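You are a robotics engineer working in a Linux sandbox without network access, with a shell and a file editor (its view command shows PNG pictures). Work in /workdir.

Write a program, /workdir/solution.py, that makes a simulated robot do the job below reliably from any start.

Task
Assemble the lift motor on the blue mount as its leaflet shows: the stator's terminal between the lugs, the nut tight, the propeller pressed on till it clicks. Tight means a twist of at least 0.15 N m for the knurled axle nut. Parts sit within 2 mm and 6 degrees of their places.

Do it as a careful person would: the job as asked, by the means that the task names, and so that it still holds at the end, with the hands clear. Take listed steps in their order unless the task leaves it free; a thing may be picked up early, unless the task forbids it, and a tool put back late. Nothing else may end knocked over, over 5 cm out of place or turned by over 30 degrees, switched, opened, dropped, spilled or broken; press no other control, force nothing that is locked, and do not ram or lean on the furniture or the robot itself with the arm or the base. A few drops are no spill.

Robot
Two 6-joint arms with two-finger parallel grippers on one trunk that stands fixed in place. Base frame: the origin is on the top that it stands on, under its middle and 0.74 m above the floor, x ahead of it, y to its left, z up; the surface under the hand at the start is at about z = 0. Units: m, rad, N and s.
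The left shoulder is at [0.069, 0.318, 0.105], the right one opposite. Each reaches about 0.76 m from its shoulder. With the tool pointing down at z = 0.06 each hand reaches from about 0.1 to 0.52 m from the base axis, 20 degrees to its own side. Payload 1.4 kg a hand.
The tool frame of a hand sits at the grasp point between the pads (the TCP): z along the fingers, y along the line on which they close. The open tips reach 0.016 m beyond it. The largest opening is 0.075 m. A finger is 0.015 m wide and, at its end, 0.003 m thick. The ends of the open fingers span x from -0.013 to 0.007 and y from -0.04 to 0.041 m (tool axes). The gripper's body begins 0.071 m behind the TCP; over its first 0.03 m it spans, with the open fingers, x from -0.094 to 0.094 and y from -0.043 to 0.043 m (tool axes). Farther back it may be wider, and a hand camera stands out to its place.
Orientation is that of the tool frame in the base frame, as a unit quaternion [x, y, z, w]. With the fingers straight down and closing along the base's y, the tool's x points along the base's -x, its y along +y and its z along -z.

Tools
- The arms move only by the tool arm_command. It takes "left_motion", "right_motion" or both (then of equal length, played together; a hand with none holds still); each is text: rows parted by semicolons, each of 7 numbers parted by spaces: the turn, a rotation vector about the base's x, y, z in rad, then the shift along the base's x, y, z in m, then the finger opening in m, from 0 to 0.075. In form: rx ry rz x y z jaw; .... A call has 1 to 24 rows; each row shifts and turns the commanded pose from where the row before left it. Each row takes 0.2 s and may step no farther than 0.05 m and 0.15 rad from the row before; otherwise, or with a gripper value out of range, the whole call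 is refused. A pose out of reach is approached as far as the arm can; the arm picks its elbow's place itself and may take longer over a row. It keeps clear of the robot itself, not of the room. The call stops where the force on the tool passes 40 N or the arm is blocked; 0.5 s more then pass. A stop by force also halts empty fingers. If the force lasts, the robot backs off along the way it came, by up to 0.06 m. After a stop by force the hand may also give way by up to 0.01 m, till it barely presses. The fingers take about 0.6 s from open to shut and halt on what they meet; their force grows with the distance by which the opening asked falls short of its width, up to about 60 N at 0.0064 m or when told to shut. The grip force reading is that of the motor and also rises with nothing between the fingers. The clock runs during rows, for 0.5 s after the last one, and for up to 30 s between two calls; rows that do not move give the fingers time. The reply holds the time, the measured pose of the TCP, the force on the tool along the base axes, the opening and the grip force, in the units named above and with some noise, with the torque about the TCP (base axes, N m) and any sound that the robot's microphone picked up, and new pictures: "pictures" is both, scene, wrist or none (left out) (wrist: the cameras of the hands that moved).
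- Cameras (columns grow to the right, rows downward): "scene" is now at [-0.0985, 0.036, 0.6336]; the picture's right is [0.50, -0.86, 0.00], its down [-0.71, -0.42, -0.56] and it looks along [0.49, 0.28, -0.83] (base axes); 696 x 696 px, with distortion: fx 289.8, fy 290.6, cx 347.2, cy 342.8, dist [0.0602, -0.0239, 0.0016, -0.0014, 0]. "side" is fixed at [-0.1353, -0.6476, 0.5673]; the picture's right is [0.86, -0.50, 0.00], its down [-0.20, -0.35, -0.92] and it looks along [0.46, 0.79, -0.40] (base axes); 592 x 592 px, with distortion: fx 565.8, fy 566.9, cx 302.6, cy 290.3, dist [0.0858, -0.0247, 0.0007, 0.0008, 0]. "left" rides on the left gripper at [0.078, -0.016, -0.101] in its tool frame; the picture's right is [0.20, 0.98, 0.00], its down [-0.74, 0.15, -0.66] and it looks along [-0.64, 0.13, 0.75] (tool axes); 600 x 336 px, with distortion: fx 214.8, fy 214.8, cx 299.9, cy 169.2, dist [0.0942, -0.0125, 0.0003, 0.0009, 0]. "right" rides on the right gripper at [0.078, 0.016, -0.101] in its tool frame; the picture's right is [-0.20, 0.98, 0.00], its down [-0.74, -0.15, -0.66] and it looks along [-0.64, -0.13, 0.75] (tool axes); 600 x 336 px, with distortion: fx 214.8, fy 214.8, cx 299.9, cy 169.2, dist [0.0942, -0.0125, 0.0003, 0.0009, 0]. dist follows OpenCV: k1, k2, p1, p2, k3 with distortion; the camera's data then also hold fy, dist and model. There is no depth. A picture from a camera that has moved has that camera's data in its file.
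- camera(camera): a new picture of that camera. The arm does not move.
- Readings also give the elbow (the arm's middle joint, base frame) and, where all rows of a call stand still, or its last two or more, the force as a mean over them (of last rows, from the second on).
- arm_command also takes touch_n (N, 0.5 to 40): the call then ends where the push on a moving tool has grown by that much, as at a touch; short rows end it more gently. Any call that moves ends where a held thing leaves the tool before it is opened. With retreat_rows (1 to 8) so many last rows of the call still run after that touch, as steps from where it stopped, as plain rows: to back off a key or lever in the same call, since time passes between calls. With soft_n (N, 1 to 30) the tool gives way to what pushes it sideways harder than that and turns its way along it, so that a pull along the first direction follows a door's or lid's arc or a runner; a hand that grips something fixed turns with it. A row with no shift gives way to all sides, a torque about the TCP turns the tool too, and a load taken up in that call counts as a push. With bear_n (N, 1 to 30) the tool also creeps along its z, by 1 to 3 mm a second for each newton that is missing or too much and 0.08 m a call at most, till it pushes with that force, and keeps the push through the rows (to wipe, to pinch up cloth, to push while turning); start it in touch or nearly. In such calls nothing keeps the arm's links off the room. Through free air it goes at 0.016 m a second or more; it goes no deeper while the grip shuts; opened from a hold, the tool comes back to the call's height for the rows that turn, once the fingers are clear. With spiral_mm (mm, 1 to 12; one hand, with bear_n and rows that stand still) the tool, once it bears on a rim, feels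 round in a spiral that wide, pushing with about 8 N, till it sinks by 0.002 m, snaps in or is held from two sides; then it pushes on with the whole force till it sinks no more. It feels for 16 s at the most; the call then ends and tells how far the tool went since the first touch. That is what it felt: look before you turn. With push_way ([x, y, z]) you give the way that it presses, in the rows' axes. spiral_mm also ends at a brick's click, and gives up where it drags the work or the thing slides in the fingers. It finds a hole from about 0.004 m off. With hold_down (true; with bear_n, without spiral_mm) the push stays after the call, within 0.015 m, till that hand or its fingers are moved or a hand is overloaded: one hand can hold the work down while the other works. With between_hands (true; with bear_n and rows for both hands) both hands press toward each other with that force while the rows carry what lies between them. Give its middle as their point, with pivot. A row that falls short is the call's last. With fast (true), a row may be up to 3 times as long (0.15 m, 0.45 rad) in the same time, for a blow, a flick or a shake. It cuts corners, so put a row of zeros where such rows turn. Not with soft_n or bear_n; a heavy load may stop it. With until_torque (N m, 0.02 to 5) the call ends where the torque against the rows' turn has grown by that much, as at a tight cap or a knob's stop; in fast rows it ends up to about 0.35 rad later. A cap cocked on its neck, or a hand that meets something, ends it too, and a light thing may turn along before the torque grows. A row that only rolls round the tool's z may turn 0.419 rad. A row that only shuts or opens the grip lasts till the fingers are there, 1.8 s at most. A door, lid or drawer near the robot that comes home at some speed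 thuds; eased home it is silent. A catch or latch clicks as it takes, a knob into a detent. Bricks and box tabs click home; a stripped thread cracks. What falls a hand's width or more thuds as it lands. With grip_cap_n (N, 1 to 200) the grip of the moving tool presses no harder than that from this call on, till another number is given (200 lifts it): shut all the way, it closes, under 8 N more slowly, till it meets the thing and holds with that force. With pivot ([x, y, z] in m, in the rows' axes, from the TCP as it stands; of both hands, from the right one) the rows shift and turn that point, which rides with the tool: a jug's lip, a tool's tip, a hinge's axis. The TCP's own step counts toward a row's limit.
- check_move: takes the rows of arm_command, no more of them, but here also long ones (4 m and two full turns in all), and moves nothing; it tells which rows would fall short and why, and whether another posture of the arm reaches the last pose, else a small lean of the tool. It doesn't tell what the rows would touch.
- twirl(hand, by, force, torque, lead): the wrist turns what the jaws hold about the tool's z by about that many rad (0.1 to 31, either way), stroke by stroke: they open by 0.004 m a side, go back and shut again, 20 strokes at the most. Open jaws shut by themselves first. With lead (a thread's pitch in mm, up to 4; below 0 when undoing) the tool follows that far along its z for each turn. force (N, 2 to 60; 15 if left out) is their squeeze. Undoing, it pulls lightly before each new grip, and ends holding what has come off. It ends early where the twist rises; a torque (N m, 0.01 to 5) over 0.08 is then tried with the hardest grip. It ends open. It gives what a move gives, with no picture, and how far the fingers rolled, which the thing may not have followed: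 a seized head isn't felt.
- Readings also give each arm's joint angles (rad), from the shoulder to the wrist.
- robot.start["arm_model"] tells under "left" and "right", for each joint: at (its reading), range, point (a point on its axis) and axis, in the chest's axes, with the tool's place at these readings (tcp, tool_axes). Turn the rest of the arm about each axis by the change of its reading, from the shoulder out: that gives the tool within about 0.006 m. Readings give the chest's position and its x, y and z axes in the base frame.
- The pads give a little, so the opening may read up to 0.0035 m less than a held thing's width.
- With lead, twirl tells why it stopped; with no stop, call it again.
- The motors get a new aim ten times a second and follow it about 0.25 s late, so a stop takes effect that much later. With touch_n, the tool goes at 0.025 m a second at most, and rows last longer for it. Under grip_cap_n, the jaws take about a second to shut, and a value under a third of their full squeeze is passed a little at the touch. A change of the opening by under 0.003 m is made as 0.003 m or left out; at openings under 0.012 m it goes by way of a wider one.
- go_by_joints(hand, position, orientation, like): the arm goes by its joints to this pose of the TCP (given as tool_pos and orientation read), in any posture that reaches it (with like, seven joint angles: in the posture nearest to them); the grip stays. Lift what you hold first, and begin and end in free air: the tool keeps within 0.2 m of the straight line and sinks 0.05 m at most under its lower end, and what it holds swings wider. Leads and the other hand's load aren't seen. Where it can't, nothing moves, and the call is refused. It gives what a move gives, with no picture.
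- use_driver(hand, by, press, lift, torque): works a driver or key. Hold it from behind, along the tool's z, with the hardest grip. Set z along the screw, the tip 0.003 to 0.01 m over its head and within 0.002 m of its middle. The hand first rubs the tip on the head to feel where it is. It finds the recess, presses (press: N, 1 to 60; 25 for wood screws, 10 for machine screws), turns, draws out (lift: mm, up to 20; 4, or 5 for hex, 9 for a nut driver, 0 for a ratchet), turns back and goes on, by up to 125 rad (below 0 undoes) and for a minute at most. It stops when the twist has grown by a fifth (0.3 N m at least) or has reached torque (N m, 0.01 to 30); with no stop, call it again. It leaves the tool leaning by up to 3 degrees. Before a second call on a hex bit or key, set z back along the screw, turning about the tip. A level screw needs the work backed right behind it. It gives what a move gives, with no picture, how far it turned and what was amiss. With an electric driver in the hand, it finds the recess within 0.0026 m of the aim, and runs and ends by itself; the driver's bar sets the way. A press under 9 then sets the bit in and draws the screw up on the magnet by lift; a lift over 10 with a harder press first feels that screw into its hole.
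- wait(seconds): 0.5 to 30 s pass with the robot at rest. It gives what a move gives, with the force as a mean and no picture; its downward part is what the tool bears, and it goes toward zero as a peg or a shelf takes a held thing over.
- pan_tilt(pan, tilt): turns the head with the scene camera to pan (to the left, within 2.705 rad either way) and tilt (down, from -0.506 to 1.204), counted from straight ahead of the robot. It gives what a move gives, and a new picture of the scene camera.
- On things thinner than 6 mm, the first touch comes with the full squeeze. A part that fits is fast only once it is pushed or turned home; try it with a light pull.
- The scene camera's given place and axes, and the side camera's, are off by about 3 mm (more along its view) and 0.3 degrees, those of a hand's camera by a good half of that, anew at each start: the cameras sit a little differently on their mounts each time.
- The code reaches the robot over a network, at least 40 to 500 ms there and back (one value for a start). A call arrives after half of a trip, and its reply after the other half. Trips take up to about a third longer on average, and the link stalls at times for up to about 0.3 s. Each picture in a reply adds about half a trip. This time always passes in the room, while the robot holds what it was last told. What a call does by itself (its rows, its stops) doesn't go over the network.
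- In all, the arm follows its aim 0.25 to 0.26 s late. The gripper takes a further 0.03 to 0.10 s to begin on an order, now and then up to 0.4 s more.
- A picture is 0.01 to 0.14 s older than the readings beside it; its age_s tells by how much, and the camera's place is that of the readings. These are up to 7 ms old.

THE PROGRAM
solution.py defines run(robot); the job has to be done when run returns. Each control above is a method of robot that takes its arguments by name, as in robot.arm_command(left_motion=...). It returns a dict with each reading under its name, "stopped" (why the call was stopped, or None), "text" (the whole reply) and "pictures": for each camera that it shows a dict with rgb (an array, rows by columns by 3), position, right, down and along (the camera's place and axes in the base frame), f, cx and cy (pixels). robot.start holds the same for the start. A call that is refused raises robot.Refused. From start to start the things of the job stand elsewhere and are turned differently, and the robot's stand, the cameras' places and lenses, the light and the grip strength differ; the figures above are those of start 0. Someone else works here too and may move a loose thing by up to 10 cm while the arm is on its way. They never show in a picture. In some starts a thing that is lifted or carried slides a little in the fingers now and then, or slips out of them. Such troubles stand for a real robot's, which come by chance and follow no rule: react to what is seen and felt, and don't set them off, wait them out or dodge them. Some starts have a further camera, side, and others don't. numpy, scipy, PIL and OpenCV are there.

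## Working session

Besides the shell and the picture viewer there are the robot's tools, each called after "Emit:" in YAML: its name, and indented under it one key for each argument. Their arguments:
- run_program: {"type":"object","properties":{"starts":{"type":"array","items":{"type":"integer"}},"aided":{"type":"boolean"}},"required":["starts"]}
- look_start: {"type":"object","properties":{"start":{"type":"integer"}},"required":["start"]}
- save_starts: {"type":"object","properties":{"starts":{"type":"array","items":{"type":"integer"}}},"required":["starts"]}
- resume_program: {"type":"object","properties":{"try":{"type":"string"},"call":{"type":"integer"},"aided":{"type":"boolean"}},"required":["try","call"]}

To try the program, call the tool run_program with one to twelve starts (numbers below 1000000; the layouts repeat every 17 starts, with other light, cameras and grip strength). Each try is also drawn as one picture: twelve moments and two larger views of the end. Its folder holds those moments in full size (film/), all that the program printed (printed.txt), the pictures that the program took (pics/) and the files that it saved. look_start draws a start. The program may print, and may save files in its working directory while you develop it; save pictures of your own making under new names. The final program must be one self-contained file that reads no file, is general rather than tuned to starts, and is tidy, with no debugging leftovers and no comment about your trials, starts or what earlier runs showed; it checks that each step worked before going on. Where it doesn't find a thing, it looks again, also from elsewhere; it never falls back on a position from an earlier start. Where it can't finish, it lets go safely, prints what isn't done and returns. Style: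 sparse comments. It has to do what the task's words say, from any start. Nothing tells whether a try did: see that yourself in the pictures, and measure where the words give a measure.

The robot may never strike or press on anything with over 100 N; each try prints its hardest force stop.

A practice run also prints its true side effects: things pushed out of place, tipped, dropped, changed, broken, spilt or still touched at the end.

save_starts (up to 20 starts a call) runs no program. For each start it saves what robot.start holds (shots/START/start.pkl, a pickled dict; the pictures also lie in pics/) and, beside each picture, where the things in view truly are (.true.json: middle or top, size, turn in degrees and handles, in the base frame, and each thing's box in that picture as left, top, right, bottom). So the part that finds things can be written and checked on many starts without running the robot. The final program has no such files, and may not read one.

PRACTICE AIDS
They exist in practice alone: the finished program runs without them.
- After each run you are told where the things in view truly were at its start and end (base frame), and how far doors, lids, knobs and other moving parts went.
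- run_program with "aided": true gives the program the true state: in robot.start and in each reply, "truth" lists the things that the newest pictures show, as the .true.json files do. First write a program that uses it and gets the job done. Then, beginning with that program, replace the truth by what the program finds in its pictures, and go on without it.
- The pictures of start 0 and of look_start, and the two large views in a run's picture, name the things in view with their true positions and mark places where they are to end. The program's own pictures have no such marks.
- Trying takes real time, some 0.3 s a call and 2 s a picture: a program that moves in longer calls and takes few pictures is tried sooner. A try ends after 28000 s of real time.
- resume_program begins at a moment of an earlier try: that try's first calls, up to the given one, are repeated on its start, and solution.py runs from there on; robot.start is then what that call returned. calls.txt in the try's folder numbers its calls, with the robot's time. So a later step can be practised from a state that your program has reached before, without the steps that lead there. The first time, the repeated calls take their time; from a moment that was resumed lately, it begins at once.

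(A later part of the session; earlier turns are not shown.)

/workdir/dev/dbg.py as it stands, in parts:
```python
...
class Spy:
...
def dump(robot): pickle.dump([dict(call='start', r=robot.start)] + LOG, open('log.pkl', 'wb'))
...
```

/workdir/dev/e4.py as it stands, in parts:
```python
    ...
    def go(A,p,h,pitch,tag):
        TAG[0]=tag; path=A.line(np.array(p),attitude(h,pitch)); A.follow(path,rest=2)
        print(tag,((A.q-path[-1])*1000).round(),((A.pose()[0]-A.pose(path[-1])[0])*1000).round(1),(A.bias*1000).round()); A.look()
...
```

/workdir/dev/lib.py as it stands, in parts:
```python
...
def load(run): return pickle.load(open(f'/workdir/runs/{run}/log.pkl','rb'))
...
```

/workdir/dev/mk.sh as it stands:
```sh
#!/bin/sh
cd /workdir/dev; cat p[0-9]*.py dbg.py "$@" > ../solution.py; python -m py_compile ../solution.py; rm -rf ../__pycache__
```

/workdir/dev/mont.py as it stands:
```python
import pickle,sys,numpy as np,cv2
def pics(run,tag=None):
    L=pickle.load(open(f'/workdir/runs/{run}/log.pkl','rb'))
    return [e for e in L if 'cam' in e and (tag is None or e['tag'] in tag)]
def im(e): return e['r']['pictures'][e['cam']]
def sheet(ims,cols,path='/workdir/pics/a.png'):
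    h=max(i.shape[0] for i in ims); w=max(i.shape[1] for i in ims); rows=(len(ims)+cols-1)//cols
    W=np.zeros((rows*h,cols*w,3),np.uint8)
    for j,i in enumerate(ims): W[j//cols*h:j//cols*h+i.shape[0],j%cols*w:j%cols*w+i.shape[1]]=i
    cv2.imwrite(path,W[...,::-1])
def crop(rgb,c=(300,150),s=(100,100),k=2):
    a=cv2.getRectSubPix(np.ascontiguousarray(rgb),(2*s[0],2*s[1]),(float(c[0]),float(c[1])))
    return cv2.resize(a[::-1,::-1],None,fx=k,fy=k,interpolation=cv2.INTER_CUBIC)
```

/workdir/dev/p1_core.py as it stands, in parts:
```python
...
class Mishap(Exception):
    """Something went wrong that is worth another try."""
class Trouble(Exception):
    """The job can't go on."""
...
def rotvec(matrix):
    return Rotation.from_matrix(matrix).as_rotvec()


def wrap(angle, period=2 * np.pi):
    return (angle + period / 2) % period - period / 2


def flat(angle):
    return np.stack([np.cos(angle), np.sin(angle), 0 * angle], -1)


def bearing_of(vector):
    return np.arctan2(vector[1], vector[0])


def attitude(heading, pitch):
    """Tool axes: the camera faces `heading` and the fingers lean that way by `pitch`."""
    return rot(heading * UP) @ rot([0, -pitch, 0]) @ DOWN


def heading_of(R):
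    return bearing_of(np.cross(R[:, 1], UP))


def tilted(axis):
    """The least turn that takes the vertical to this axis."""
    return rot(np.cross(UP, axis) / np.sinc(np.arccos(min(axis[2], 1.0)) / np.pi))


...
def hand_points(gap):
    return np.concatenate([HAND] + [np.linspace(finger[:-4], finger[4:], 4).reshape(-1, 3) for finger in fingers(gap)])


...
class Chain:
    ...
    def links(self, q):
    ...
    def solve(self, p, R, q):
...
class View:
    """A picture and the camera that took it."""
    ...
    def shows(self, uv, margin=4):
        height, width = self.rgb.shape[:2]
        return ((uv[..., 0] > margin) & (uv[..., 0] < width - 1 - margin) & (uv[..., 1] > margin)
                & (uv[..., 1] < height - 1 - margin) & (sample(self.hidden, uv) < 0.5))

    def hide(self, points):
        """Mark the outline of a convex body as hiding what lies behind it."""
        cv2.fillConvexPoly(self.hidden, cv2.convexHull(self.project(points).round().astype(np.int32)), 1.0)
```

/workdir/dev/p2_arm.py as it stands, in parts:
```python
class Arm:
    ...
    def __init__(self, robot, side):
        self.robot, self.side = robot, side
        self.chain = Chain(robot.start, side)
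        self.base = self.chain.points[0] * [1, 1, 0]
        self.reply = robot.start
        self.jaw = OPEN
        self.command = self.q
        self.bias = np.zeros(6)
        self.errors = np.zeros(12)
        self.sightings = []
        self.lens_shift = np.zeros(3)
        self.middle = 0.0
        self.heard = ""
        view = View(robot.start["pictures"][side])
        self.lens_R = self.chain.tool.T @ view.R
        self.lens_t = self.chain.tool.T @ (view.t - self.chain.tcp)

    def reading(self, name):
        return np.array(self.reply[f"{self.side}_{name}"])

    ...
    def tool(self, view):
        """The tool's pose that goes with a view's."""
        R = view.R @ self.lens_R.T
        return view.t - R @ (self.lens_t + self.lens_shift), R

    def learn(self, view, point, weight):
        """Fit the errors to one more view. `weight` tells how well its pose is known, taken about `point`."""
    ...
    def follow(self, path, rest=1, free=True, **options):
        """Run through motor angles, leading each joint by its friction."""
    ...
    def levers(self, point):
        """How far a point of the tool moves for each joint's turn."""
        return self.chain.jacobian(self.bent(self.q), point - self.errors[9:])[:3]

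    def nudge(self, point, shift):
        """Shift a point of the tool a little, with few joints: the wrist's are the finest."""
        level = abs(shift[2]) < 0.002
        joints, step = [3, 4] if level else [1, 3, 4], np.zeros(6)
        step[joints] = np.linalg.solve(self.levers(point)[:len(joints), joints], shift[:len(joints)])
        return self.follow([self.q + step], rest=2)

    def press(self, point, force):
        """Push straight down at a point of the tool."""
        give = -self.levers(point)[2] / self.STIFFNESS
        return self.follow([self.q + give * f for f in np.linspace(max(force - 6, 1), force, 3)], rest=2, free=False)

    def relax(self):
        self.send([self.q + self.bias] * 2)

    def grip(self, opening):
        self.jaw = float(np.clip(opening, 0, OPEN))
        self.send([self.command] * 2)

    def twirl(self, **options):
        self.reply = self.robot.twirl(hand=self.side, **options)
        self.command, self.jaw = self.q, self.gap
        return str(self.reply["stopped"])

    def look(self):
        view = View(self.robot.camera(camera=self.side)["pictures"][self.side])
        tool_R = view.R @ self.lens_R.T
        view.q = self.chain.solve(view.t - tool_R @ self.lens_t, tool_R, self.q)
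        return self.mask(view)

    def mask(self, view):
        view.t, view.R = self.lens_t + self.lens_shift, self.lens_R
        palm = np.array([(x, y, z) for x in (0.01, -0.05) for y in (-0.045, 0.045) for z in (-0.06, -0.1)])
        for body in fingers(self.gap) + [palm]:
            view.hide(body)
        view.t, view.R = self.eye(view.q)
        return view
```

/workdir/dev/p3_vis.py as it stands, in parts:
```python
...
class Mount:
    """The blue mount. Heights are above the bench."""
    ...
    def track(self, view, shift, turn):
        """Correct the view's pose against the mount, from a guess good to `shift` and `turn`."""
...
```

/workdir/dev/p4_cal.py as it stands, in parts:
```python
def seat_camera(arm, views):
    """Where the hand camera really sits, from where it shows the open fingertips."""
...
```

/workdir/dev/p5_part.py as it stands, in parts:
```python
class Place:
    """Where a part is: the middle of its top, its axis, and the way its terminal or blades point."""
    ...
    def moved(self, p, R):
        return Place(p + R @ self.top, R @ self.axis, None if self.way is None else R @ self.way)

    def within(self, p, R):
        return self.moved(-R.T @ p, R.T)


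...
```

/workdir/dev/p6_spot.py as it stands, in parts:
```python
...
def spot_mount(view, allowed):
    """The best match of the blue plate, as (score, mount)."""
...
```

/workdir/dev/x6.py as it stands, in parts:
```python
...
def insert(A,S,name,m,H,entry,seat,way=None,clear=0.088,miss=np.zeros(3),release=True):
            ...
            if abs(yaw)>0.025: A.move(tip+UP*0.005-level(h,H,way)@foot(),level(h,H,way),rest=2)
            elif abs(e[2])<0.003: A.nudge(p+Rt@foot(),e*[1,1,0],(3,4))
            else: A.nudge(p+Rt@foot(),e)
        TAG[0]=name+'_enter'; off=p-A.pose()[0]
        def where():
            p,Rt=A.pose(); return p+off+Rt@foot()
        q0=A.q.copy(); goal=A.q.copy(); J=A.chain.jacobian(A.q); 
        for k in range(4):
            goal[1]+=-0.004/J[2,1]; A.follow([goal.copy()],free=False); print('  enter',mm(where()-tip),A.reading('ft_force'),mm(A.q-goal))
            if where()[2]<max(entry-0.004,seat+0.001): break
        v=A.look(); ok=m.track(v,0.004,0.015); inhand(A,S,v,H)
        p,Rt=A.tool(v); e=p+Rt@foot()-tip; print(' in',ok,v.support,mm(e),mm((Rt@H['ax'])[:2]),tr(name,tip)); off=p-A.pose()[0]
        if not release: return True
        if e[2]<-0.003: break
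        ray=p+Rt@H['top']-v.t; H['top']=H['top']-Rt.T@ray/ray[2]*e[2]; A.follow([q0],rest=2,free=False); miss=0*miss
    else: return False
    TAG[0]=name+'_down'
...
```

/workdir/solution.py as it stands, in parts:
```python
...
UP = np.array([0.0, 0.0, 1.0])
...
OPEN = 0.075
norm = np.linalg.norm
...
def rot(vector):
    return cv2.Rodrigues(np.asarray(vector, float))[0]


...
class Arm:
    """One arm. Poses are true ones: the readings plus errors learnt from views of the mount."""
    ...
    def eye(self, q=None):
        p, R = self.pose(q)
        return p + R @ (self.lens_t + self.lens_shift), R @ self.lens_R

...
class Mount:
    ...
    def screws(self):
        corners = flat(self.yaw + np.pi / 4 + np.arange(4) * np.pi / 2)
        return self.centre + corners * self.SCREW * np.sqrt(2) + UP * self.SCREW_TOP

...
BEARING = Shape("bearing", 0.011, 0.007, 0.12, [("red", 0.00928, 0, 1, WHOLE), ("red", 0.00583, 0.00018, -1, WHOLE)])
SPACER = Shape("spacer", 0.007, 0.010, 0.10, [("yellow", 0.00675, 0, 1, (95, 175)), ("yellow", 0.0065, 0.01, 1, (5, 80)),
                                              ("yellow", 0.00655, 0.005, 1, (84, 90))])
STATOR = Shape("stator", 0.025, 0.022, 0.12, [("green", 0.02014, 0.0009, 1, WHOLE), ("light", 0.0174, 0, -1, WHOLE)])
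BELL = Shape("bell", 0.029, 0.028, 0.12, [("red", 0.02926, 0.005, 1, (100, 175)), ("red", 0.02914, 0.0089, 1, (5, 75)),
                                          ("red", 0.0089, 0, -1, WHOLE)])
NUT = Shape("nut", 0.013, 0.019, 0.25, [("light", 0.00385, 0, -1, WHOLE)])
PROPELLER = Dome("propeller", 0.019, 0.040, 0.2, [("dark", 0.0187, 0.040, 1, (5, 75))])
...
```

```bash
cd /workdir; cat > dev/p7_plan.py <<'E'


class Step:
    """How a part is fitted. Heights are those of its foot above the bench.

    score, share: how well it has to match when sought and when seen close up.
    depth: how far below its top the fingertips go. rests: heights of what it may stand on.
    entry: where it meets what guides it. release: where it is let go. seat: where it ends.
    """

    def __init__(self, shape, score, share, depth, rests, entry, release, seat):
        self.shape, self.score, self.share, self.depth, self.rests = shape, score, share, depth, np.array(rests)
        self.entry, self.release, self.seat = entry, release, seat
        self.top = seat + shape.height
        self.opening = min(2 * shape.radius + 0.024, OPEN)

    def grasp(self, place, R):
        """The TCP for holding the part with the tool's axes R."""
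        depth = min(self.depth, place.top[2] - 0.001)
        if place.top[2] - self.shape.height < PEG - 0.004:
            depth = min(depth, self.shape.height - 0.001)
        return place.top - place.axis * (depth - 0.004) - R @ [0.001, 0, 0.012]


PEG, BOARD = 0.018, 0.008
STEPS = [
    Step(BEARING, 0.82, 0.55, 0.009, [PEG, BOARD, 0], Mount.TIP, 0.039, 0.035),
    Step(SPACER, 0.78, 0.45, 0.010, [PEG, BOARD, 0], Mount.TIP, 0.045, 0.042),
    Step(BEARING, 0.82, 0.55, 0.009, [PEG, BOARD, 0], Mount.TIP, 0.054, 0.052),
    Step(STATOR, 0.60, 0.40, 0.013, [BOARD, 0], 0.0365, 0.030, 0.030),
    Step(BELL, 0.82, 0.55, 0.017, [0], 0.058, 0.036, 0.0365),
    Step(NUT, 0.58, 0.20, 0.014, [BOARD, 0], Mount.TIP, 0.0668, 0.0668),
    Step(PROPELLER, 0.72, 0.35, 0.034, [0], 0.079, 0.061, 0.059),
]
NUT_TIGHT = 0.079
PITCHES = (0.03, 0.15, 0.25, 0.35, 0.47)
ROLLS = np.linspace(-1.8, 1.8, 19)


def footprint(shape, place):
    """A part as upright cylinders: x, y, radius, height."""
    cylinders = [[*place.top[:2], shape.radius, place.top[2] + 0.004]]
    if shape is PROPELLER:
        for along in np.arange(-0.125, 0.13, 0.025):
            cylinders.append([*(place.top + place.way * along)[:2], 0.016, place.top[2] - 0.02])
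    return cylinders


class Planner:
    """Chooses how the hand is turned, so that it reaches and stays clear of things."""

    def __init__(self, arm, mount, obstacles, chance):
        self.arm, self.mount, self.chance = arm, mount, chance
        self.obstacles = np.array([[*arm.base[:2], 0.06, 0.3], [0, 0, 0.045, 0.7]] + obstacles)

    def cost(self, p, R, gap, rise):
        roll = wrap(heading_of(R) - self.arm.outward(p))
        if abs(roll) > 1.9:
            return np.inf
        margin = flat(self.arm.outward(p)) * 0.006
        q = self.arm.solve(p + margin + UP * rise, R)
        if q is None or self.arm.solve(p - margin, R, q) is None:
            return np.inf
        points = p + hand_points(gap) @ R.T
        beside = norm(points[:, None, :2] - self.obstacles[:, :2], axis=2) - self.obstacles[:, 2]
        room = np.maximum(beside, points[:, 2:] - self.obstacles[:, 3]).min(0)
        # The leaflet stands behind the work.
        overhang = max(points[:, 0].max() - max(p[0], self.mount.centre[0] + 0.07) - 0.05, 0)
        return 3 * (np.maximum(1 - room / 0.012, 0) ** 2).sum() + 20 * overhang + 0.3 * roll ** 2 + self.chance()

    def vantage(self, point, height, rolls):
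        """A pose from which the camera looks down at a point."""
        options = []
        for pitch in PITCHES + (0.6,):
            for heading in self.arm.outward(point) + rolls:
                p, R = np.r_[point[:2], height] - flat(heading) * 0.03, attitude(heading, pitch)
                options.append((2 * pitch + self.cost(p, R, OPEN, 0), p, R))
        cost, p, R = min(options, key=lambda option: option[0])
        return (p, R) if cost < np.inf else None

    def transfer(self, step, found):
        """The tool's axes for taking the part and its heading over the axle, or None."""
        seated = Place(self.mount.centre + UP * (step.entry + step.shape.height))

        @functools.cache
        def take(heading, pitch):
            R = tilted(found.axis) @ attitude(heading, pitch)
            return self.cost(step.grasp(found, R), R, step.opening, step.depth + 0.012)

        @functools.cache
        def put(heading, pitch):
            R = attitude(heading, pitch)
            return self.cost(step.grasp(seated, R), R, step.opening, 0.012)

        lugs = self.mount.yaw + np.pi
        if step.shape is STATOR:
            pairs = [(bearing_of(found.way) + turn, lugs + turn) for turn in np.arange(12) * np.pi / 6]
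        elif step.shape is PROPELLER:
            pairs = [(bearing_of(found.way) + turn + one, lugs + turn + other)
                     for turn in (-0.5, 0.5) for one in (0, np.pi) for other in (0, np.pi)]
        else:
            pairs = [(self.arm.outward(found.top) + one, self.arm.outward(seated.top) + other)
                     for one in ROLLS for other in ROLLS]
        cost, pitch, first, second = min((4 * pitch + take(first, pitch) + put(second, pitch), pitch, first, second)
                                         for pitch in PITCHES for first, second in pairs)
        note("plan", self.arm.side, cost, pitch, wrap(first - self.arm.outward(found.top)), wrap(second - self.arm.outward(seated.top)))
        return (tilted(found.axis) @ attitude(first, pitch), second) if cost < np.inf else None
E
cat > dev/p8_job.py <<'E'


class Job:
    PARKED = {"left": 0.95, "right": -0.35}

    def __init__(self, robot):
        self.robot = robot
        self.arms = self.left, self.right = Arm(robot, "left"), Arm(robot, "right")
        reach = np.min([norm(BENCH - arm.base[:2], axis=-1) for arm in self.arms], 0)
        self.allowed = (reach > 0.08) & (reach < 0.56) & (BENCH[..., 0] > 0.03)
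        self.arm, self.mount = self.left, None
        self.done, self.things, self.pegs = [], {}, []
        self.held = self.taken = self.heading = self.last_seen = None
        self.tries, self.random = 0, np.random.default_rng(0)

    @property
    def step(self):
        return STEPS[len(self.done)]

    @property
    def stack_top(self):
        return max([Mount.TIP] + [step.top for step in self.done])

    # Moving

    def check_hold(self):
        if self.held and self.arm.gap < 2 * self.step.shape.radius - 0.007:
            self.last_seen, self.held = self.held.moved(*self.arm.pose()), None
            raise Mishap("it slipped out of the fingers")

    def move(self, arm, p, R, **options):
        smooth = arm.move(p, R, **options)
        self.check_hold()
        if not smooth and norm(arm.pose()[0] - p) > 0.012:
            raise Mishap(f"the {arm.side} arm was stopped: {arm.reply['stopped']}")

    def foot(self):
        """The middle of the held part's underside, in tool axes."""
        return self.held.top - self.held.axis * self.step.shape.height

    def cruising_height(self, arm):
        if self.held and arm is self.arm:
            return self.stack_top + 0.016 + max(self.foot()[2], 0.014)
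        return self.stack_top + 0.045

    def rise(self, arm):
        p, R = arm.pose()
        if p[2] < self.cruising_height(arm) - 0.007:
            self.move(arm, np.r_[p[:2], self.cruising_height(arm)], R, step=0.015)

    def travel(self, arm, p, R):
        """Up, across and down."""
        height = self.cruising_height(arm)
        if norm((arm.pose()[0] - p)[:2]) > 0.02:
            self.rise(arm)
            if p[2] < height - 0.007:
                self.move(arm, np.r_[p[:2], height], R)
        self.move(arm, p, R, rest=2)

    def park(self, arm, angle=None):
        angle = self.PARKED[arm.side] if angle is None else angle
        p = arm.base + flat(angle) * 0.27 + UP * 0.15
        if norm(arm.pose()[0] - p) > 0.03:
            self.travel(arm, p, attitude(angle, 0.08))

    def use(self, arm):
        self.park(self.right if arm is self.left else self.left)
        self.arm = arm
        if not arm.sightings:
            self.calibrate(arm)

    def planner(self, arm, target=None):
        obstacles = list(self.pegs)
        for shape, places in self.things.items():
            for place in places:
                obstacles += footprint(shape, place)
        if target is not None:
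            obstacles = [one for one in obstacles if norm(one[:2] - target.top[:2]) > 0.02]
        return Planner(arm, self.mount, obstacles, lambda: 0.4 * self.tries * self.random.random())

    # Looking

    def hide_stack(self, view):
        ring = flat(np.linspace(0, 6, 16))
        for step in self.done:
            rim = self.mount.centre + ring * (step.shape.radius + 0.002)
            view.hide(np.r_[rim + UP * step.seat, rim + UP * step.top])
        return view

    def scene(self):
        view = View(self.robot.camera(camera="scene")["pictures"]["scene"])
        cube = np.array([(x, y, z) for x in (-1, 1) for y in (-1, 1) for z in (-1, 1)]) * 0.028
        for arm in self.arms:
            p, R, _, joints = arm.chain.links(arm.q)
            view.hide(p + hand_points(arm.gap) @ R.T)
            for one, other in zip(joints, joints[1:]):
                view.hide(np.r_[one + cube, other + cube])
        self.hide_stack(view)
        for step in STEPS[len(self.done):]:
            places = [place for score, place in spot(view, step.shape, self.allowed) if score > step.score]
            if places:
                self.things[step.shape] = places
        return view

    def overviews(self):
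        """Pictures of the bench, each with less in the way or from somewhere else."""
        yield self.scene()
        for arm in self.arms:
            self.park(arm)
        yield self.scene()
        self.park(self.left, -0.6)
        yield self.scene()
        self.park(self.left)
        for pan in (-0.2, 0.45):
            self.robot.pan_tilt(pan=pan, tilt=1.0)
            yield self.scene()
        for arm, angles in ((self.left, (0.9, 0.1, -0.7)), (self.right, (0.9, 0.2))):
            for angle in angles:
                self.park(self.right if arm is self.left else self.left)
                self.park(arm, angle)
                yield self.hide_stack(arm.look())

    def find_mount(self):
        best = 0.55
        for count, view in enumerate(self.overviews()):
            score, mount = spot_mount(view, self.allowed)
            note("mount", score, mount and mount.centre, mount and mount.yaw)
            if score > best:
                best, self.mount = score, mount
            if best > 0.78 or self.mount and count > 1:
                return
        raise Trouble("the blue mount isn't in sight")

    def calibrate(self, arm):
        """Learn the arm's errors from views of the mount."""
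        outward, views = arm.outward(self.mount.centre), []
        arm.jaw = OPEN
        for roll, pitch in ((0, 0.05), (1.2, 0.1), (-1.2, 0.1), (0, 0.3), (0.6, 0.15), (-0.6, 0.15)):
            p = self.mount.centre + flat(outward + roll) * 0.015 + UP * (self.stack_top + 0.052)
            self.travel(arm, p, attitude(outward + roll, pitch))
            views.append(arm.look())
            if len(views) < 4:
                continue
            seat_camera(arm, views)
            arm.sightings, arm.errors = [], np.zeros(12)
            for view in views:
                doubt = (0.005, 0.02) if arm.sightings else (0.015, 0.08)
                if self.mount.track(arm.mask(view), *doubt):
                    arm.learn(view, self.mount.tip, view.weight)
            note("cal", arm.side, [v.support for v in views], arm.errors, arm.lens_shift)
            if len(arm.sightings) >= 4:
                return
        if len(arm.sightings) < 2:
            arm.sightings = []
            raise Mishap(f"the {arm.side} hand's camera doesn't make out the mount")

    def sight(self):
        """A hand view whose pose is measured against the mount."""
        view = self.arm.look()
        if not (self.mount.track(view, 0.004, 0.015) or self.mount.track(self.arm.mask(view), 0.01, 0.05)):
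            raise Mishap("the mount isn't in sight")
        return view

    def by_reach(self, point):
        return sorted(self.arms, key=lambda arm: norm(point - arm.base))

    def inspect(self, guess):
        """Look for the part round a place, with a hand camera from a safe height."""
        step, arm = self.step, self.by_reach(guess.top)[0]
        for rolls in (ROLLS[::2], np.array([1.0, 1.4]), np.array([-1.0, -1.4])):
            pose = self.planner(arm).vantage(guess.top, self.stack_top + 0.045, rolls)
            if pose is None:
                continue
            self.use(arm)
            arm.jaw = OPEN
            self.travel(arm, *pose)
            view = self.hide_stack(arm.look())
            near = self.allowed & (norm(BENCH - guess.top[:2], axis=-1) < 0.16)
            for score, place in spot(view, step.shape, near)[:3]:
                found, share = step.shape.fit(view, place, [0.01, 0.01, 0.006], 0.02, 12)
                note("inspect", score, share, found.top, found.way, true(step.shape, found))
                if score > step.score - 0.14 and share > step.share * 0.8:
                    break
            else:
                return None
            if step.shape is not STATOR or found.way is not None:
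                return found
            guess = found
        return None

    def find(self):
        step, tried, doubtful = self.step, [], []

        def guesses():
            if self.last_seen:
                yield self.last_seen
            for view in self.overviews():
                for score, place in spot(view, step.shape, self.allowed):
                    if score > step.score:
                        yield place
                    elif score > step.score - 0.14:
                        doubtful.append((score, place))
            yield from [place for _, place in sorted(doubtful, key=lambda pair: -pair[0])[:6]]

        for guess in guesses():
            if sum(norm((guess.top - top)[:2]) < 0.02 for top in tried) < 1 + (self.last_seen is not None):
                tried.append(guess.top)
                found = self.inspect(guess)
                if found:
                    return found
        raise Mishap("it isn't in sight")

    def on_axle(self, view, guess):
        """The part as it sits on the axle, or None."""
        shape, best = self.step.shape, (None, self.step.share * 0.6)
        for rise in (0, 0.008, 0.018):
            top = self.mount.centre + UP * (guess.top[2] + rise)
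            found, share = shape.fit(view, Place(top, UP, guess.way), [0.0003, 0.0003, 0.005], 0.01, 4)
            note("axle", share, found.top - self.mount.centre, found.way, true(shape, found))
            if share > best[1] + 0.1 * bool(best[0]) and norm((found.top - top)[:2]) < 0.002:
                best = (found, share)
        return best[0]

    def measure(self, guess, reach):
        """The part under the open hand, and the TCP as the same picture has it."""
        step, shape, arm = self.step, self.step.shape, self.arm
        if norm((guess.top - self.mount.centre)[:2]) < 0.004:
            view = self.sight()
            found = self.on_axle(view, guess)
            if found is None:
                raise Mishap("it isn't on the axle")
            return found, arm.tool(view)[0]
        view = arm.look()
        found, share = shape.fit(view, guess, [0.01, 0.01, 0.008], 0.12 if shape is BELL else 0.01, reach)
        note("measure", share, found.top, found.axis[:2], found.way, true(shape, found))
        if share < step.share:
            raise Mishap("it isn't where it was")
        rises = step.rests + shape.height - found.top[2]
        if shape in (SPACER, NUT) and np.abs(rises).min() < 0.006:
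            # Their outlines give the distance poorly: take the height from what they stand on.
            rise = rises[np.argmin(np.abs(rises) - 0.003 * (step.rests == step.rests[0]))]
            ray = found.top - view.t
            spread = [0.01, 0.01, 0.0005 if shape is SPACER else 0.001]
            found = shape.fit(view, Place(found.top + ray * rise / ray[2]), spread, 0.005, 2)[0]
        elif reach > 10 and abs(rises[0]) < {BEARING: 0.007, STATOR: 0.004}.get(shape, 0):
            before = arm.eye(view.q)
            view.t = view.t + UP * rises[0]
            arm.learn(view, found.top + UP * rises[0], np.array([[0, 0, 1500.0, 0, 0, 0]]))
            found = found.within(*before).moved(*arm.eye(view.q))
        return found, arm.pose(view.q)[0]

    def regard(self, view):
        """Bring the held part's place in the fingers up to date."""
        self.check_hold()
        shape, (p, R) = self.step.shape, self.arm.tool(view)
        tight, loose = ([0.001, 0.0001, 0.0002], [0.002, 0.0001, 0.004]) if shape is SPACER else (
            [0.002, 0.001, 0.0007], [0.005, 0.002, 0.005])
        guess = self.held.moved(p, R)
        found, share = shape.fit(view, guess, R @ np.diag(tight) ** 2 @ R.T, 0.01 if shape is SPACER else 0.02, 3)
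        slid, better = shape.fit(view, guess, R @ np.diag(loose) ** 2 @ R.T, 0.15, 14)
        note(" held", share, found.within(p, R).top, found.within(p, R).axis[:2], better, slid.within(p, R).top)
        if better > share + 0.2:
            found, share = slid, better
        if share > 0.15:
            self.held = found.within(p, R)
        if shape is BEARING:
            self.arm.middle = self.held.top[1]

    # Handling

    def straddle(self, found, R):
        """Bring the open fingers down round the part."""
        step, arm = self.step, self.arm
        arm.jaw = step.opening
        self.travel(arm, step.grasp(found, R) + UP * (step.depth + 0.012), R)
        for lift, slack in ((step.depth + 0.012, 0.003), (0, 0.0015)):
            for count in range(5):
                axis = found.axis
                found, p = self.measure(found, 18 if lift and not count else 8)
                self.last_seen = found
                if lift:
                    R = tilted(found.axis) @ tilted(axis).T @ R
                miss = step.grasp(found, R) + UP * lift - p
                note(" miss", miss)
                if norm(miss[:2]) < slack * (1 + count / 4) and abs(miss[2]) < (0.006 if lift else 0.002 + count / 3000):
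                    break
                if norm(miss) > 0.006:
                    self.move(arm, arm.pose()[0] + miss, R, step=0.01, rest=2)
                else:
                    arm.nudge(arm.pose()[0], miss)
            else:
                raise Mishap("the fingers don't get round it")
            if lift:
                self.move(arm, arm.pose()[0] + miss - UP * lift, R, step=0.01, rest=2)
        return found, found.within(p, arm.pose()[1])

    def pick(self, found):
        step, shape = self.step, self.step.shape
        self.last_seen = found
        self.things.pop(shape, None)
        for arm in self.by_reach(found.top):
            planner = self.planner(arm, found)
            planner.avoid_mount(self.done)
            plan = planner.transfer(step, found)
            if plan:
                break
        else:
            raise Mishap("neither hand reaches it")
        self.use(arm)
        R, self.heading = plan
        found, held = self.straddle(found, R)
        arm.grip(0)
        note("grip", arm.gap)
        if abs(arm.gap - 2 * shape.radius + 0.0015) > 0.003:
            raise Mishap("the fingers didn't close on it")
        held.top[1] = arm.middle
        self.held, self.taken = held, found
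        self.regard(arm.look())
        if abs(found.top[2] - shape.height - PEG) < 0.004:
            self.pegs.append([*found.top[:2], 0.007, 0.024])
        p, R = arm.pose()
        if shape is PROPELLER:
            # A blade may lie under the mount's flange.
            offset = (found.top - self.mount.centre) * [1, 1, 0]
            away = offset - found.way * np.clip(offset @ found.way, -0.14, 0.14)
            if 0.004 < norm(away) < 0.066:
                p = p + UP * 0.006
                self.move(arm, p, R, step=0.004)
                p = p + away * (0.07 / norm(away) - 1)
                self.move(arm, p, R, step=0.01)
        self.move(arm, p + UP * 0.02, R, step=0.007, rest=0)

    def upright(self):
        """The tool's axes that hold the part upright and turned as the leaflet shows."""
        R = attitude(self.heading, 0)
        R = tilted(R @ self.held.axis).T @ R
        return R if self.held.way is None else rot(UP * self.misturn(R @ self.held.way)) @ R

    def misturn(self, way):
        return wrap(self.mount.yaw + np.pi - bearing_of(way), np.pi if self.step.shape is PROPELLER else 2 * np.pi)

    def gauge(self):
        """The held part's foot from the mount's middle, and how far the arm's own figure for it is off."""
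        view = self.sight()
        self.regard(view)
        p, R = self.arm.tool(view)
        foot = p + R @ self.foot()
        note(" foot", view.support, foot - self.mount.centre, (R @ self.held.axis)[:2], true(self.step.shape, Place(foot)))
        return foot - self.mount.centre, foot - self.foot_point()

    def foot_point(self):
        p, R = self.arm.pose()
        return p + R @ self.foot()

    def carry(self, foot, **options):
        R = self.upright()
        self.move(self.arm, self.mount.centre + foot - R @ self.foot(), R, rest=2, **options)

    def aim(self, height, slack):
        """Centre the held part over the axle, allowing for the arc on which the shoulder will lower it."""
        arm, fine = self.arm, slack < 0.001
        for count in range(8):
            foot, error = self.gauge()
            arc = arm.levers(self.foot_point())[:, 1]
            miss = UP * height - foot + fine * (arc / arc[2] - UP) * (height - self.step.entry)
            askew = norm(rotvec(self.upright() @ arm.pose()[1].T) * [1, 1, 1.7 * (self.held.way is not None)])
            if fine and askew > 0.06 and count < 3 or norm(miss) > 0.006:
                self.carry(foot + miss - error, step=0.01)
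            elif norm(miss[:2]) > slack * (1 + count / 10) or abs(miss[2]) > 0.003:
                arm.nudge(self.foot_point(), miss)
            else:
                return error
        raise Mishap("it doesn't come to rest over the axle")

    def enter(self, error):
        """Lower the part by the shoulder alone. Tells whether its guide took it."""
        step, arm = self.step, self.arm
        start, height = arm.q, self.foot_point()[2] + error[2]
        enough = min(0.006, step.entry - step.seat - 0.0005)
        for depth in (0.003, 0.007, 0.011, 0.015):
            goal = arm.q
            goal[1] = start[1] + (step.entry - depth - height) / arm.levers(self.foot_point())[2, 1]
            arm.follow(np.linspace(arm.q, goal, 3)[1:], free=False)
            note(" enter", self.foot_point() + error - self.mount.centre, arm.reading("ft_force"))
            if self.foot_point()[2] + error[2] < step.entry - enough:
                break
        depth = step.entry - self.gauge()[0][2]
        if depth > enough * 0.7:
            return True
        if step.shape is SPACER or self.tries:
            # It stands on the rim, which tells how far from the camera it really is.
            ray = self.held.top - arm.lens_t - arm.lens_shift
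            self.held.top += ray * (depth - 0.0007) / (arm.pose()[1] @ ray)[2]
        arm.follow([start], rest=2, free=False)
        return False

    def place(self):
        step, arm = self.step, self.arm
        R, clear = self.upright(), self.stack_top + 0.016
        self.travel(arm, self.mount.centre + UP * clear - R @ self.foot(), R)
        error = self.aim(clear, 0.004 if step.entry > 0.07 else 0.002)
        self.carry(UP * (step.entry + 0.005) - error, step=0.008)
        for _ in range(4):
            error = self.aim(step.entry + 0.005, 0.0007)
            if self.enter(error):
                break
        else:
            raise Mishap("it doesn't go onto the axle")
        for extra in (0, 0.005, 0.01):
            if self.foot_point()[2] + error[2] < step.release + 0.002:
                break
            self.carry(UP * (step.release - extra) - error, step=0.006, free=False)
            note(" lower", self.foot_point() + error - self.mount.centre, arm.reading("ft_force"))
        if step.shape is PROPELLER:
            self.click()
        self.let_go()

    def click(self):
        arm = self.arm
        for force in (14, 20, 26, 32):
            arm.press(self.foot_point(), force)
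            note(" press", self.foot_point() - self.mount.centre, arm.reading("ft_force"), arm.heard)
            if "snap" in arm.heard or "click" in arm.heard:
                return
        arm.relax()
        raise Mishap("it doesn't click")

    def let_go(self):
        self.last_seen, self.held = self.held.moved(*self.arm.pose()), None
        self.arm.relax()
        self.arm.grip(2 * self.step.shape.radius + 0.012)
        p, R = self.arm.pose()
        self.move(self.arm, np.r_[p[:2], max(self.stack_top, self.last_seen.top[2]) + 0.04], R, step=0.012)

    def put_back(self):
        """Set the held part down where it was taken, or beside its peg."""
        arm, spot = self.arm, self.taken.top * [1, 1, 0]
        rest = self.taken.top[2] - self.step.shape.height
        if rest > PEG - 0.004:
            spot, rest = spot + flat(bearing_of(self.mount.centre - spot)) * 0.025, BOARD
        R = tilted(self.taken.axis) @ self.taken_R
        self.travel(arm, spot + UP * (rest + 0.012) - R @ self.foot(), R)
        self.move(arm, spot + UP * (rest - 0.002) - R @ self.foot(), R, step=0.004, free=False, rest=2)
        self.let_go()

    def tighten(self):
        arm, stops = self.left, 0
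        self.use(arm)
        nut = Place(self.mount.centre + UP * self.last_seen.top[2])
        for _ in range(6):
            nut = self.straddle(nut, attitude(arm.outward(nut.top), 0))[0]
            note("nut", nut.top - self.mount.centre)
            if stops > 1 and nut.top[2] < NUT_TIGHT + 0.002:
                return self.rise(arm)
            stop = arm.twirl(by=20, force=20, torque=0.3, lead=1.25)
            note("twirl", stop, arm.reply.get("fingers rolled"))
            stops = stops + 1 if "torque" in stop else 0
        raise Mishap("it doesn't come tight")

    def fit(self):
        """One try at the present step, from wherever the last try ended."""
        step = self.step
        if self.held and self.tries % 3 == 2:
            self.put_back()
        if not self.held:
            self.pick(self.stuck or self.find())
        self.place()
        way = self.last_seen.way
        self.stuck = found = self.on_axle(self.sight(), Place(UP * step.top, UP, way))
        if found is None:
            raise Mishap("it isn't on the axle")
        if found.top[2] > step.top + 0.002 or way is not None and abs(self.misturn(found.way)) > 0.08:
            raise Mishap("it isn't seated")
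        if step.shape is NUT:
            self.tighten()

    def recover(self):
        self.arm.relax()
        if self.held and self.arm.gap < 2 * self.step.shape.radius - 0.007:
            self.held = None
        if not self.held and self.arm.gap < self.step.opening - 0.004:
            self.arm.grip(self.step.opening)
        self.rise(self.arm)

    def assemble(self):
        self.find_mount()
        for step in STEPS:
            self.last_seen = self.stuck = None
            for self.tries in range(7):
                try:
                    note("==", step.shape.name, self.tries)
                    if self.tries:
                        self.recover()
                    self.fit()
                    break
                except Mishap as mishap:
                    note("MISHAP", mishap)
                    reason = mishap
            else:
                raise Trouble(f"{step.shape.name}: {reason}")
            self.done.append(step)


def run(robot):
    robot = Spy(robot)  # debug
    job = Job(robot)
    JOB[:] = [job]  # debug
    try:
        job.assemble()
        print("The lift motor is assembled.")
    except (Trouble, Mishap, robot.Refused) as trouble:
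        print(f"Not done: {', '.join(step.shape.name for step in STEPS[len(job.done):])} ({trouble}).")
        if job.held:
            job.put_back()
    finally:  # debug
        dump(robot)  # debug
    for arm in job.arms:
        job.park(arm)
E
```

```text
(no output)
```

```bash
cd /workdir; python - <<'E'
import pickle
L=pickle.load(open('runs/008_start0/log.pkl','rb'))
print([k for k in L[12]['r']], L[12]['call']); print(L[181]['r'].keys(), L[187]['r']['stopped'], L[187]['r']['text'][-400:])
E
python - <<'E'
s=open('/workdir/dev/p7_plan.py').read()
s=s.replace('Mount.TIP, 0.0668, 0.0668)','Mount.TIP, 0.0668, 0.060)').replace('NUT_TIGHT = 0.079\n','')
s=s.replace('''    def __init__(self, arm, mount, obstacles, chance):
        self.arm, self.mount, self.chance = arm, mount, chance
        self.obstacles = np.array([[*arm.base[:2], 0.06, 0.3], [0, 0, 0.045, 0.7]] + obstacles)
''','''    def __init__(self, arm, mount, done, obstacles, chance):
        self.arm, self.mount, self.chance = arm, mount, chance
        self.obstacles = np.array([[*arm.base[:2], 0.06, 0.3], [0, 0, 0.045, 0.7]] + obstacles)
        x, y, _ = mount.centre
        self.motor = np.array([[x, y, 0.004, Mount.TIP], [x, y, Mount.FLANGE_R, 0.033],
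                               [*(mount.centre - flat(mount.yaw) * 0.034)[:2], 0.012, 0.037]]
                              + [[*screw[:2], 0.005, screw[2]] for screw in mount.screws()]
                              + [[x, y, step.shape.radius, step.top] for step in done])
''')
s=s.replace('''        beside = norm(points[:, None, :2] - self.obstacles[:, :2], axis=2) - self.obstacles[:, 2]
        room = np.maximum(beside, points[:, 2:] - self.obstacles[:, 3]).min(0)
''','''        on_motor = norm((p - self.mount.centre)[:2]) < 0.012
        cylinders = self.obstacles if on_motor else np.r_[self.obstacles, self.motor]
        beside = norm(points[:, None, :2] - cylinders[:, :2], axis=2) - cylinders[:, 2]
        room = np.maximum(beside, points[:, 2:] - cylinders[:, 3]).min(0)
''')
s=s.replace('''        depth = min(self.depth, place.top[2] - 0.001)
        if place.top[2] - self.shape.height < PEG - 0.004:
''','''        depth = self.depth
        if place.top[2] - self.shape.height < PEG - 0.005:
''')
open('/workdir/dev/p7_plan.py','w').write(s)

s=open('/workdir/dev/p8_job.py').read()
def swap(a,b,new):
    global s
    i=s.index(a); j=s.index(b,i); s=s[:i]+new+s[j:]
swap('    def planner(','    # Looking','''    def planner(self, arm, target):
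        obstacles = list(self.pegs)
        for shape in {step.shape for step in STEPS[len(self.done) + 1:]}:
            for place in self.things.get(shape, []):
                obstacles += footprint(shape, place)
        obstacles = [one for one in obstacles if norm(one[:2] - target.top[:2]) > 0.015]
        return Planner(arm, self.mount, self.done, obstacles, lambda: 0.4 * self.tries * self.random.random())

''')
s=s.replace('''        for step in STEPS[len(self.done):]:
            places''','''        for step in STEPS[len(self.done) + 1:]:
            places''')
s=s.replace('self.planner(arm).vantage','self.planner(arm, guess).vantage')
s=s.replace('[0.01, 0.01, 0.006], 0.02, 12)','[0.01, 0.01, 0.006], 0.12 if step.shape is BELL else 0.01, 12)')
swap('    def find(self):','    def on_axle(','''    def guesses(self):
        """Where the part may be: the likely places of each overview, and the doubtful ones last."""
        step, doubtful = self.step, []
        for view in self.overviews():
            for score, place in spot(view, step.shape, self.allowed):
                if score > step.score:
                    yield place
                elif score > step.score - 0.14:
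                    doubtful.append((score, place))
        yield from [place for _, place in sorted(doubtful, key=lambda pair: -pair[0])[:8]]

    def find(self):
        found, tried = self.last_seen and self.inspect(self.last_seen), []
        if found:
            return found
        for guess in self.guesses():
            if all(norm((guess.top - top)[:2]) > 0.02 for top in tried):
                tried.append(guess.top)
                found = self.inspect(guess)
                if found:
                    return found
        raise Mishap("it isn't in sight")

    def over_axle(self, place):
        return norm((place.top - self.mount.centre)[:2]) < 0.006

''')
s=s.replace('if norm((guess.top - self.mount.centre)[:2]) < 0.004:','if self.over_axle(guess):')
s=s.replace('step.grasp(found, R) + UP * (step.depth + 0.012), R)','step.grasp(found, R) + found.axis * (step.depth + 0.012), R)')
s=s.replace('step.grasp(found, R) + UP * lift - p','step.grasp(found, R) + found.axis * lift - p').replace('+ miss - UP * lift, R','+ miss - found.axis * lift, R')
swap('    def pick(self','    def upright(','''    def take(self, found):
        step, shape = self.step, self.step.shape
        self.last_seen = found
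        for arm in self.by_reach(found.top):
            plan = self.planner(arm, found).transfer(step, found)
            if plan:
                break
        else:
            raise Mishap("neither hand reaches it")
        self.use(arm)
        R, self.heading = plan
        found, held = self.straddle(found, R)
        arm.grip(0)
        note("grip", arm.gap)
        if abs(arm.gap - 2 * shape.radius + 0.0015) > 0.003:
            raise Mishap("the fingers didn't close on it")
        held.top[1] = arm.middle
        self.held = held
        if not self.over_axle(found):
            self.taken = found, heading_of(R)
        if abs(found.top[2] - shape.height - PEG) < 0.004:
            self.pegs.append([*found.top[:2], 0.007, 0.024])
        self.regard(arm.look())

    def lift(self):
        arm, found = self.arm, self.last_seen
        p, R = arm.pose()
        if self.step.shape is PROPELLER and not self.over_axle(found):
            # A blade may lie under the mount's flange.
            offset = (found.top - self.mount.centre) * [1, 1, 0]
            away = offset - found.way * np.clip(offset @ found.way, -0.14, 0.14)
            if norm(away) < 0.06:
                p = p + UP * 0.006
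                self.move(arm, p, R, step=0.004)
                p = p + away * (0.068 / norm(away) - 1)
                self.move(arm, p, R, step=0.01)
        self.move(arm, p + UP * 0.02, R, step=0.007, rest=0)

''')
s=s.replace('step.entry - step.seat - 0.0005','step.entry - step.release - 0.0005')
s=s.replace('''        R, clear = self.upright(), self.stack_top + 0.016
''','''        R, clear, arm.heard = self.upright(), self.stack_top + 0.016, ""
''')
s=s.replace('''            if "snap" in arm.heard or "click" in arm.heard:
                return
''','''            self.check_hold()
            self.clicked = "snap" in arm.heard or "click" in arm.heard
            if self.clicked:
                return
''')
swap('    def put_back(','    def recover(','''    def put_back(self):
        """Set the held part down where it was taken, or beside its peg."""
        taken, self.heading = self.taken
        spot, rest = taken.top * [1, 1, 0], taken.top[2] - self.step.shape.height
        if rest > PEG - 0.004:
            spot, rest = spot + flat(bearing_of(self.mount.centre - spot)) * 0.025, BOARD
        R = attitude(self.heading, 0)
        R = tilted(R @ self.held.axis).T @ R
        self.travel(self.arm, spot + UP * (rest + 0.012) - R @ self.foot(), R)
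        self.move(self.arm, spot + UP * (rest - 0.002) - R @ self.foot(), R, step=0.004, free=False, rest=2)
        self.let_go()

    def tighten(self, nut):
        arm, stops = self.left, 0
        self.use(arm)
        for _ in range(7):
            nut = self.straddle(nut, attitude(arm.outward(nut.top), 0))[0]
            note("nut", nut.top - self.mount.centre)
            if stops > 1 and nut.top[2] < self.step.top + 0.002:
                return self.rise(arm)
            stop = arm.twirl(by=20, force=20, torque=0.3, lead=1.25)
            note("twirl", stop, arm.reply.get("fingers rolled"))
            stops = stops + 1 if "torque" in stop else 0
        raise Mishap("it doesn't come tight")

    def examine(self):
        """The part on the axle, or None if it isn't there."""
        step, seen = self.step, self.last_seen
        if not seen or norm((seen.top - self.mount.centre)[:2]) > 0.012:
            return None
        arm = self.arm
        for roll in (None, 0.8, -0.8):
            if roll:
                heading = arm.outward(self.mount.centre) + roll
                self.travel(arm, self.mount.centre + UP * max(self.cruising_height(arm), step.top + 0.04),
                            attitude(heading, 0.1))
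            found = self.on_axle(self.sight(), Place(UP * step.top, UP, seen.way))
            if found:
                return found
        return None

    def fit(self):
        """Work on the present step, from wherever it was left, until the part is seen in its place."""
        step = self.step
        if self.held and self.tries % 3 == 2:
            self.put_back()
        for _ in range(3):
            if not self.held:
                found = self.examine()
                if found and step.shape is NUT and found.top[2] < step.release + NUT.height + 0.002:
                    return self.tighten(found)
                if found and found.top[2] < step.top + 0.002 and (step.shape is not PROPELLER or self.clicked):
                    if found.way is None or abs(self.misturn(found.way)) < 0.08:
                        return
                self.take(found or self.find())
                if self.clicked:
                    self.carry(self.foot_point() - self.mount.centre, free=False)
                    self.let_go()
                    continue
                self.lift()
            self.place()
        raise Mishap("it doesn't sit in its place")

''')
s=s.replace('self.last_seen = self.stuck = None','self.last_seen = None')
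s=s.replace('self.tries, self.random = 0, np.random.default_rng(0)','self.clicked, self.tries, self.random = False, 0, np.random.default_rng(0)')
open('/workdir/dev/p8_job.py','w').write(s)
E
cat > dev/dbg.py <<'E'


import pickle
np.set_printoptions(precision=4, suppress=True, linewidth=170)
LOG, TAG, JOB = [], [''], []
class Spy:
    def __init__(s, robot): s.r = robot; s.start = robot.start; s.Refused = robot.Refused
    def __getattr__(s, name):
        f = getattr(s.r, name)
        def call(**kw):
            import sys
            fr = sys._getframe(1); names = []
            while fr is not None and len(names) < 9: names.append(fr.f_code.co_name); fr = fr.f_back
            r = f(**kw)
            j = JOB[0] if JOB else None
            e = dict(call=name, kw=kw, r=r, tag=(STEPS[min(len(j.done), 6)].shape.name + ':' + '<'.join(n for n in names if n not in ('look', 'send', 'follow', 'move', 'run', 'assemble', 'fit'))) if j else TAG[0])
            if name == 'camera':
                e['cam'] = kw['camera']
                for a in j.arms if j else []:
                    if a.side == kw['camera']: e['cal'] = (a.errors.copy(), a.lens_shift.copy())
            if j and j.mount: e['mount'] = (j.mount.centre, j.mount.yaw)
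            if j: e['held'] = j.held and (j.held.top.copy(), j.held.axis.copy()); e['done'] = len(j.done)
            LOG.append(e)
            x = [l for l in r['text'].split('\n') if not l.startswith(('left_', 'right_', 'clock', 'chest', 'head', 'left joints', 'right joints', 'stops so', 'taken', 'fingers rolled', 'strokes'))]
            if x: OUT.append('   ! %d %s %s' % (len(LOG), name, x))
            return r
        return call
OUT = []
def dump(robot):
    pickle.dump([dict(call='start', r=robot.start)] + LOG, open('log.pkl', 'wb')); open('notes.txt', 'w').write('\n'.join(OUT) + '\n')
    print('calls', len(LOG), 'clock', [e['r']['clock'] for e in LOG if 'clock' in e['r']][-1:], [l for l in OUT if 'MISHAP' in l or '!' in l and 'snap' not in l and 'torque asked' not in l][:12])
def truth(r, name): return [t for t in r.get('truth', []) if name in t['name'] and 'leaf' not in t['name']]
def true(shape, place):
    T = truth([e for e in LOG if 'cam' in e][-1]['r'], {'bearing': 'ball', 'bell': 'rotor bell'}.get(shape.name, shape.name))
    if not T: return ''
    t = min(T, key=lambda t: norm(np.array(t['centre']) - place.top))
    return 'T(%d %d z%d-%d t%s y%s)' % (*[round(v * 1000) for v in t['centre'][:2] + t['foot_top_z']], t['tilt'], t['yaw'])
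def note(*a):
    def f(v):
        if isinstance(v, np.ndarray): return '[' + ' '.join('%.1f' % x for x in (v if np.abs(v).max() > 1.01 else v * 1000)) + ']'
        if isinstance(v, (float, np.floating)): return '%.3f' % v
        return str(v)
    OUT.append('%d ' % len(LOG) + ' '.join(f(v) for v in a))
E
./dev/mk.sh; wc -l solution.py
```

```text
['stopped', 'text', 'taken', 'truth', 'pictures'] camera
dict_keys(['stopped', 'text', 'clock', 'left_tool_pos', 'left_orientation', 'left_ft_force', 'left_mean force', 'left_moment', 'left_finger_gap', 'left_grip_force', 'left_joint angles', 'left_elbow', 'right_tool_pos', 'right_orientation', 'right_ft_force', 'right_mean force', 'right_moment', 'right_finger_gap', 'right_grip_force', 'right_joint angles', 'right_elbow', 'chest position', 'chest axes', 'head pan, tilt', 'fingers rolled', 'strokes', 'truth', 'pictures']) the twist at the wrist rose to the torque asked for .03, -0.02, 0.01]
right_finger_gap: 0.075
right_grip_force: 0.1
right_joint angles: [0.01, 0.445, 0.0, 1.283, 1.428, 1.56, 0.014]
right_elbow: [0.1939, -0.2988, 0.3431]
chest position: [-0.0001, -0.0001, 0.1051]
chest axes: [[1.0, 0.0, 0.0], [0.0, 1.0, 0.0], [0.0, 0.0, 1.0]]
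head pan, tilt: [0.529, 0.974]
fingers rolled: 2.042
strokes: 3
stopped: the twist at the wrist rose to the torque asked for
1511 solution.py
```

```bash
cd /workdir; wc -l dev/p[0-9]*.py; cat > /tmp/q.py <<'E'
import sys; sys.path.insert(0,'/workdir/dev')
from lib import *
L=load('008_start0'); arms,V=views(L); D=[]
for v in V:
    r=[e['r'] for e in L[:v.i] if 'left_joint angles' in e['r']][-1]; D.append(v.q-np.array(r['left_joint angles'])[v.A.chain.used])
D=np.array(D)*1000; print(D.mean(0),D.std(0),np.abs(D).max(0))
E
python /tmp/q.py
```

```text
  176 dev/p1_core.py
  199 dev/p2_arm.py
  149 dev/p3_vis.py
   29 dev/p4_cal.py
  156 dev/p5_part.py
  100 dev/p6_spot.py
  113 dev/p7_plan.py
  546 dev/p8_job.py
 1468 total
[-0.23   0.503  0.123 -0.541 -0.281 -0.145] [1.113 0.934 0.996 1.228 0.732 1.263] [3.005 2.771 2.941 3.894 2.287 3.79 ]
```

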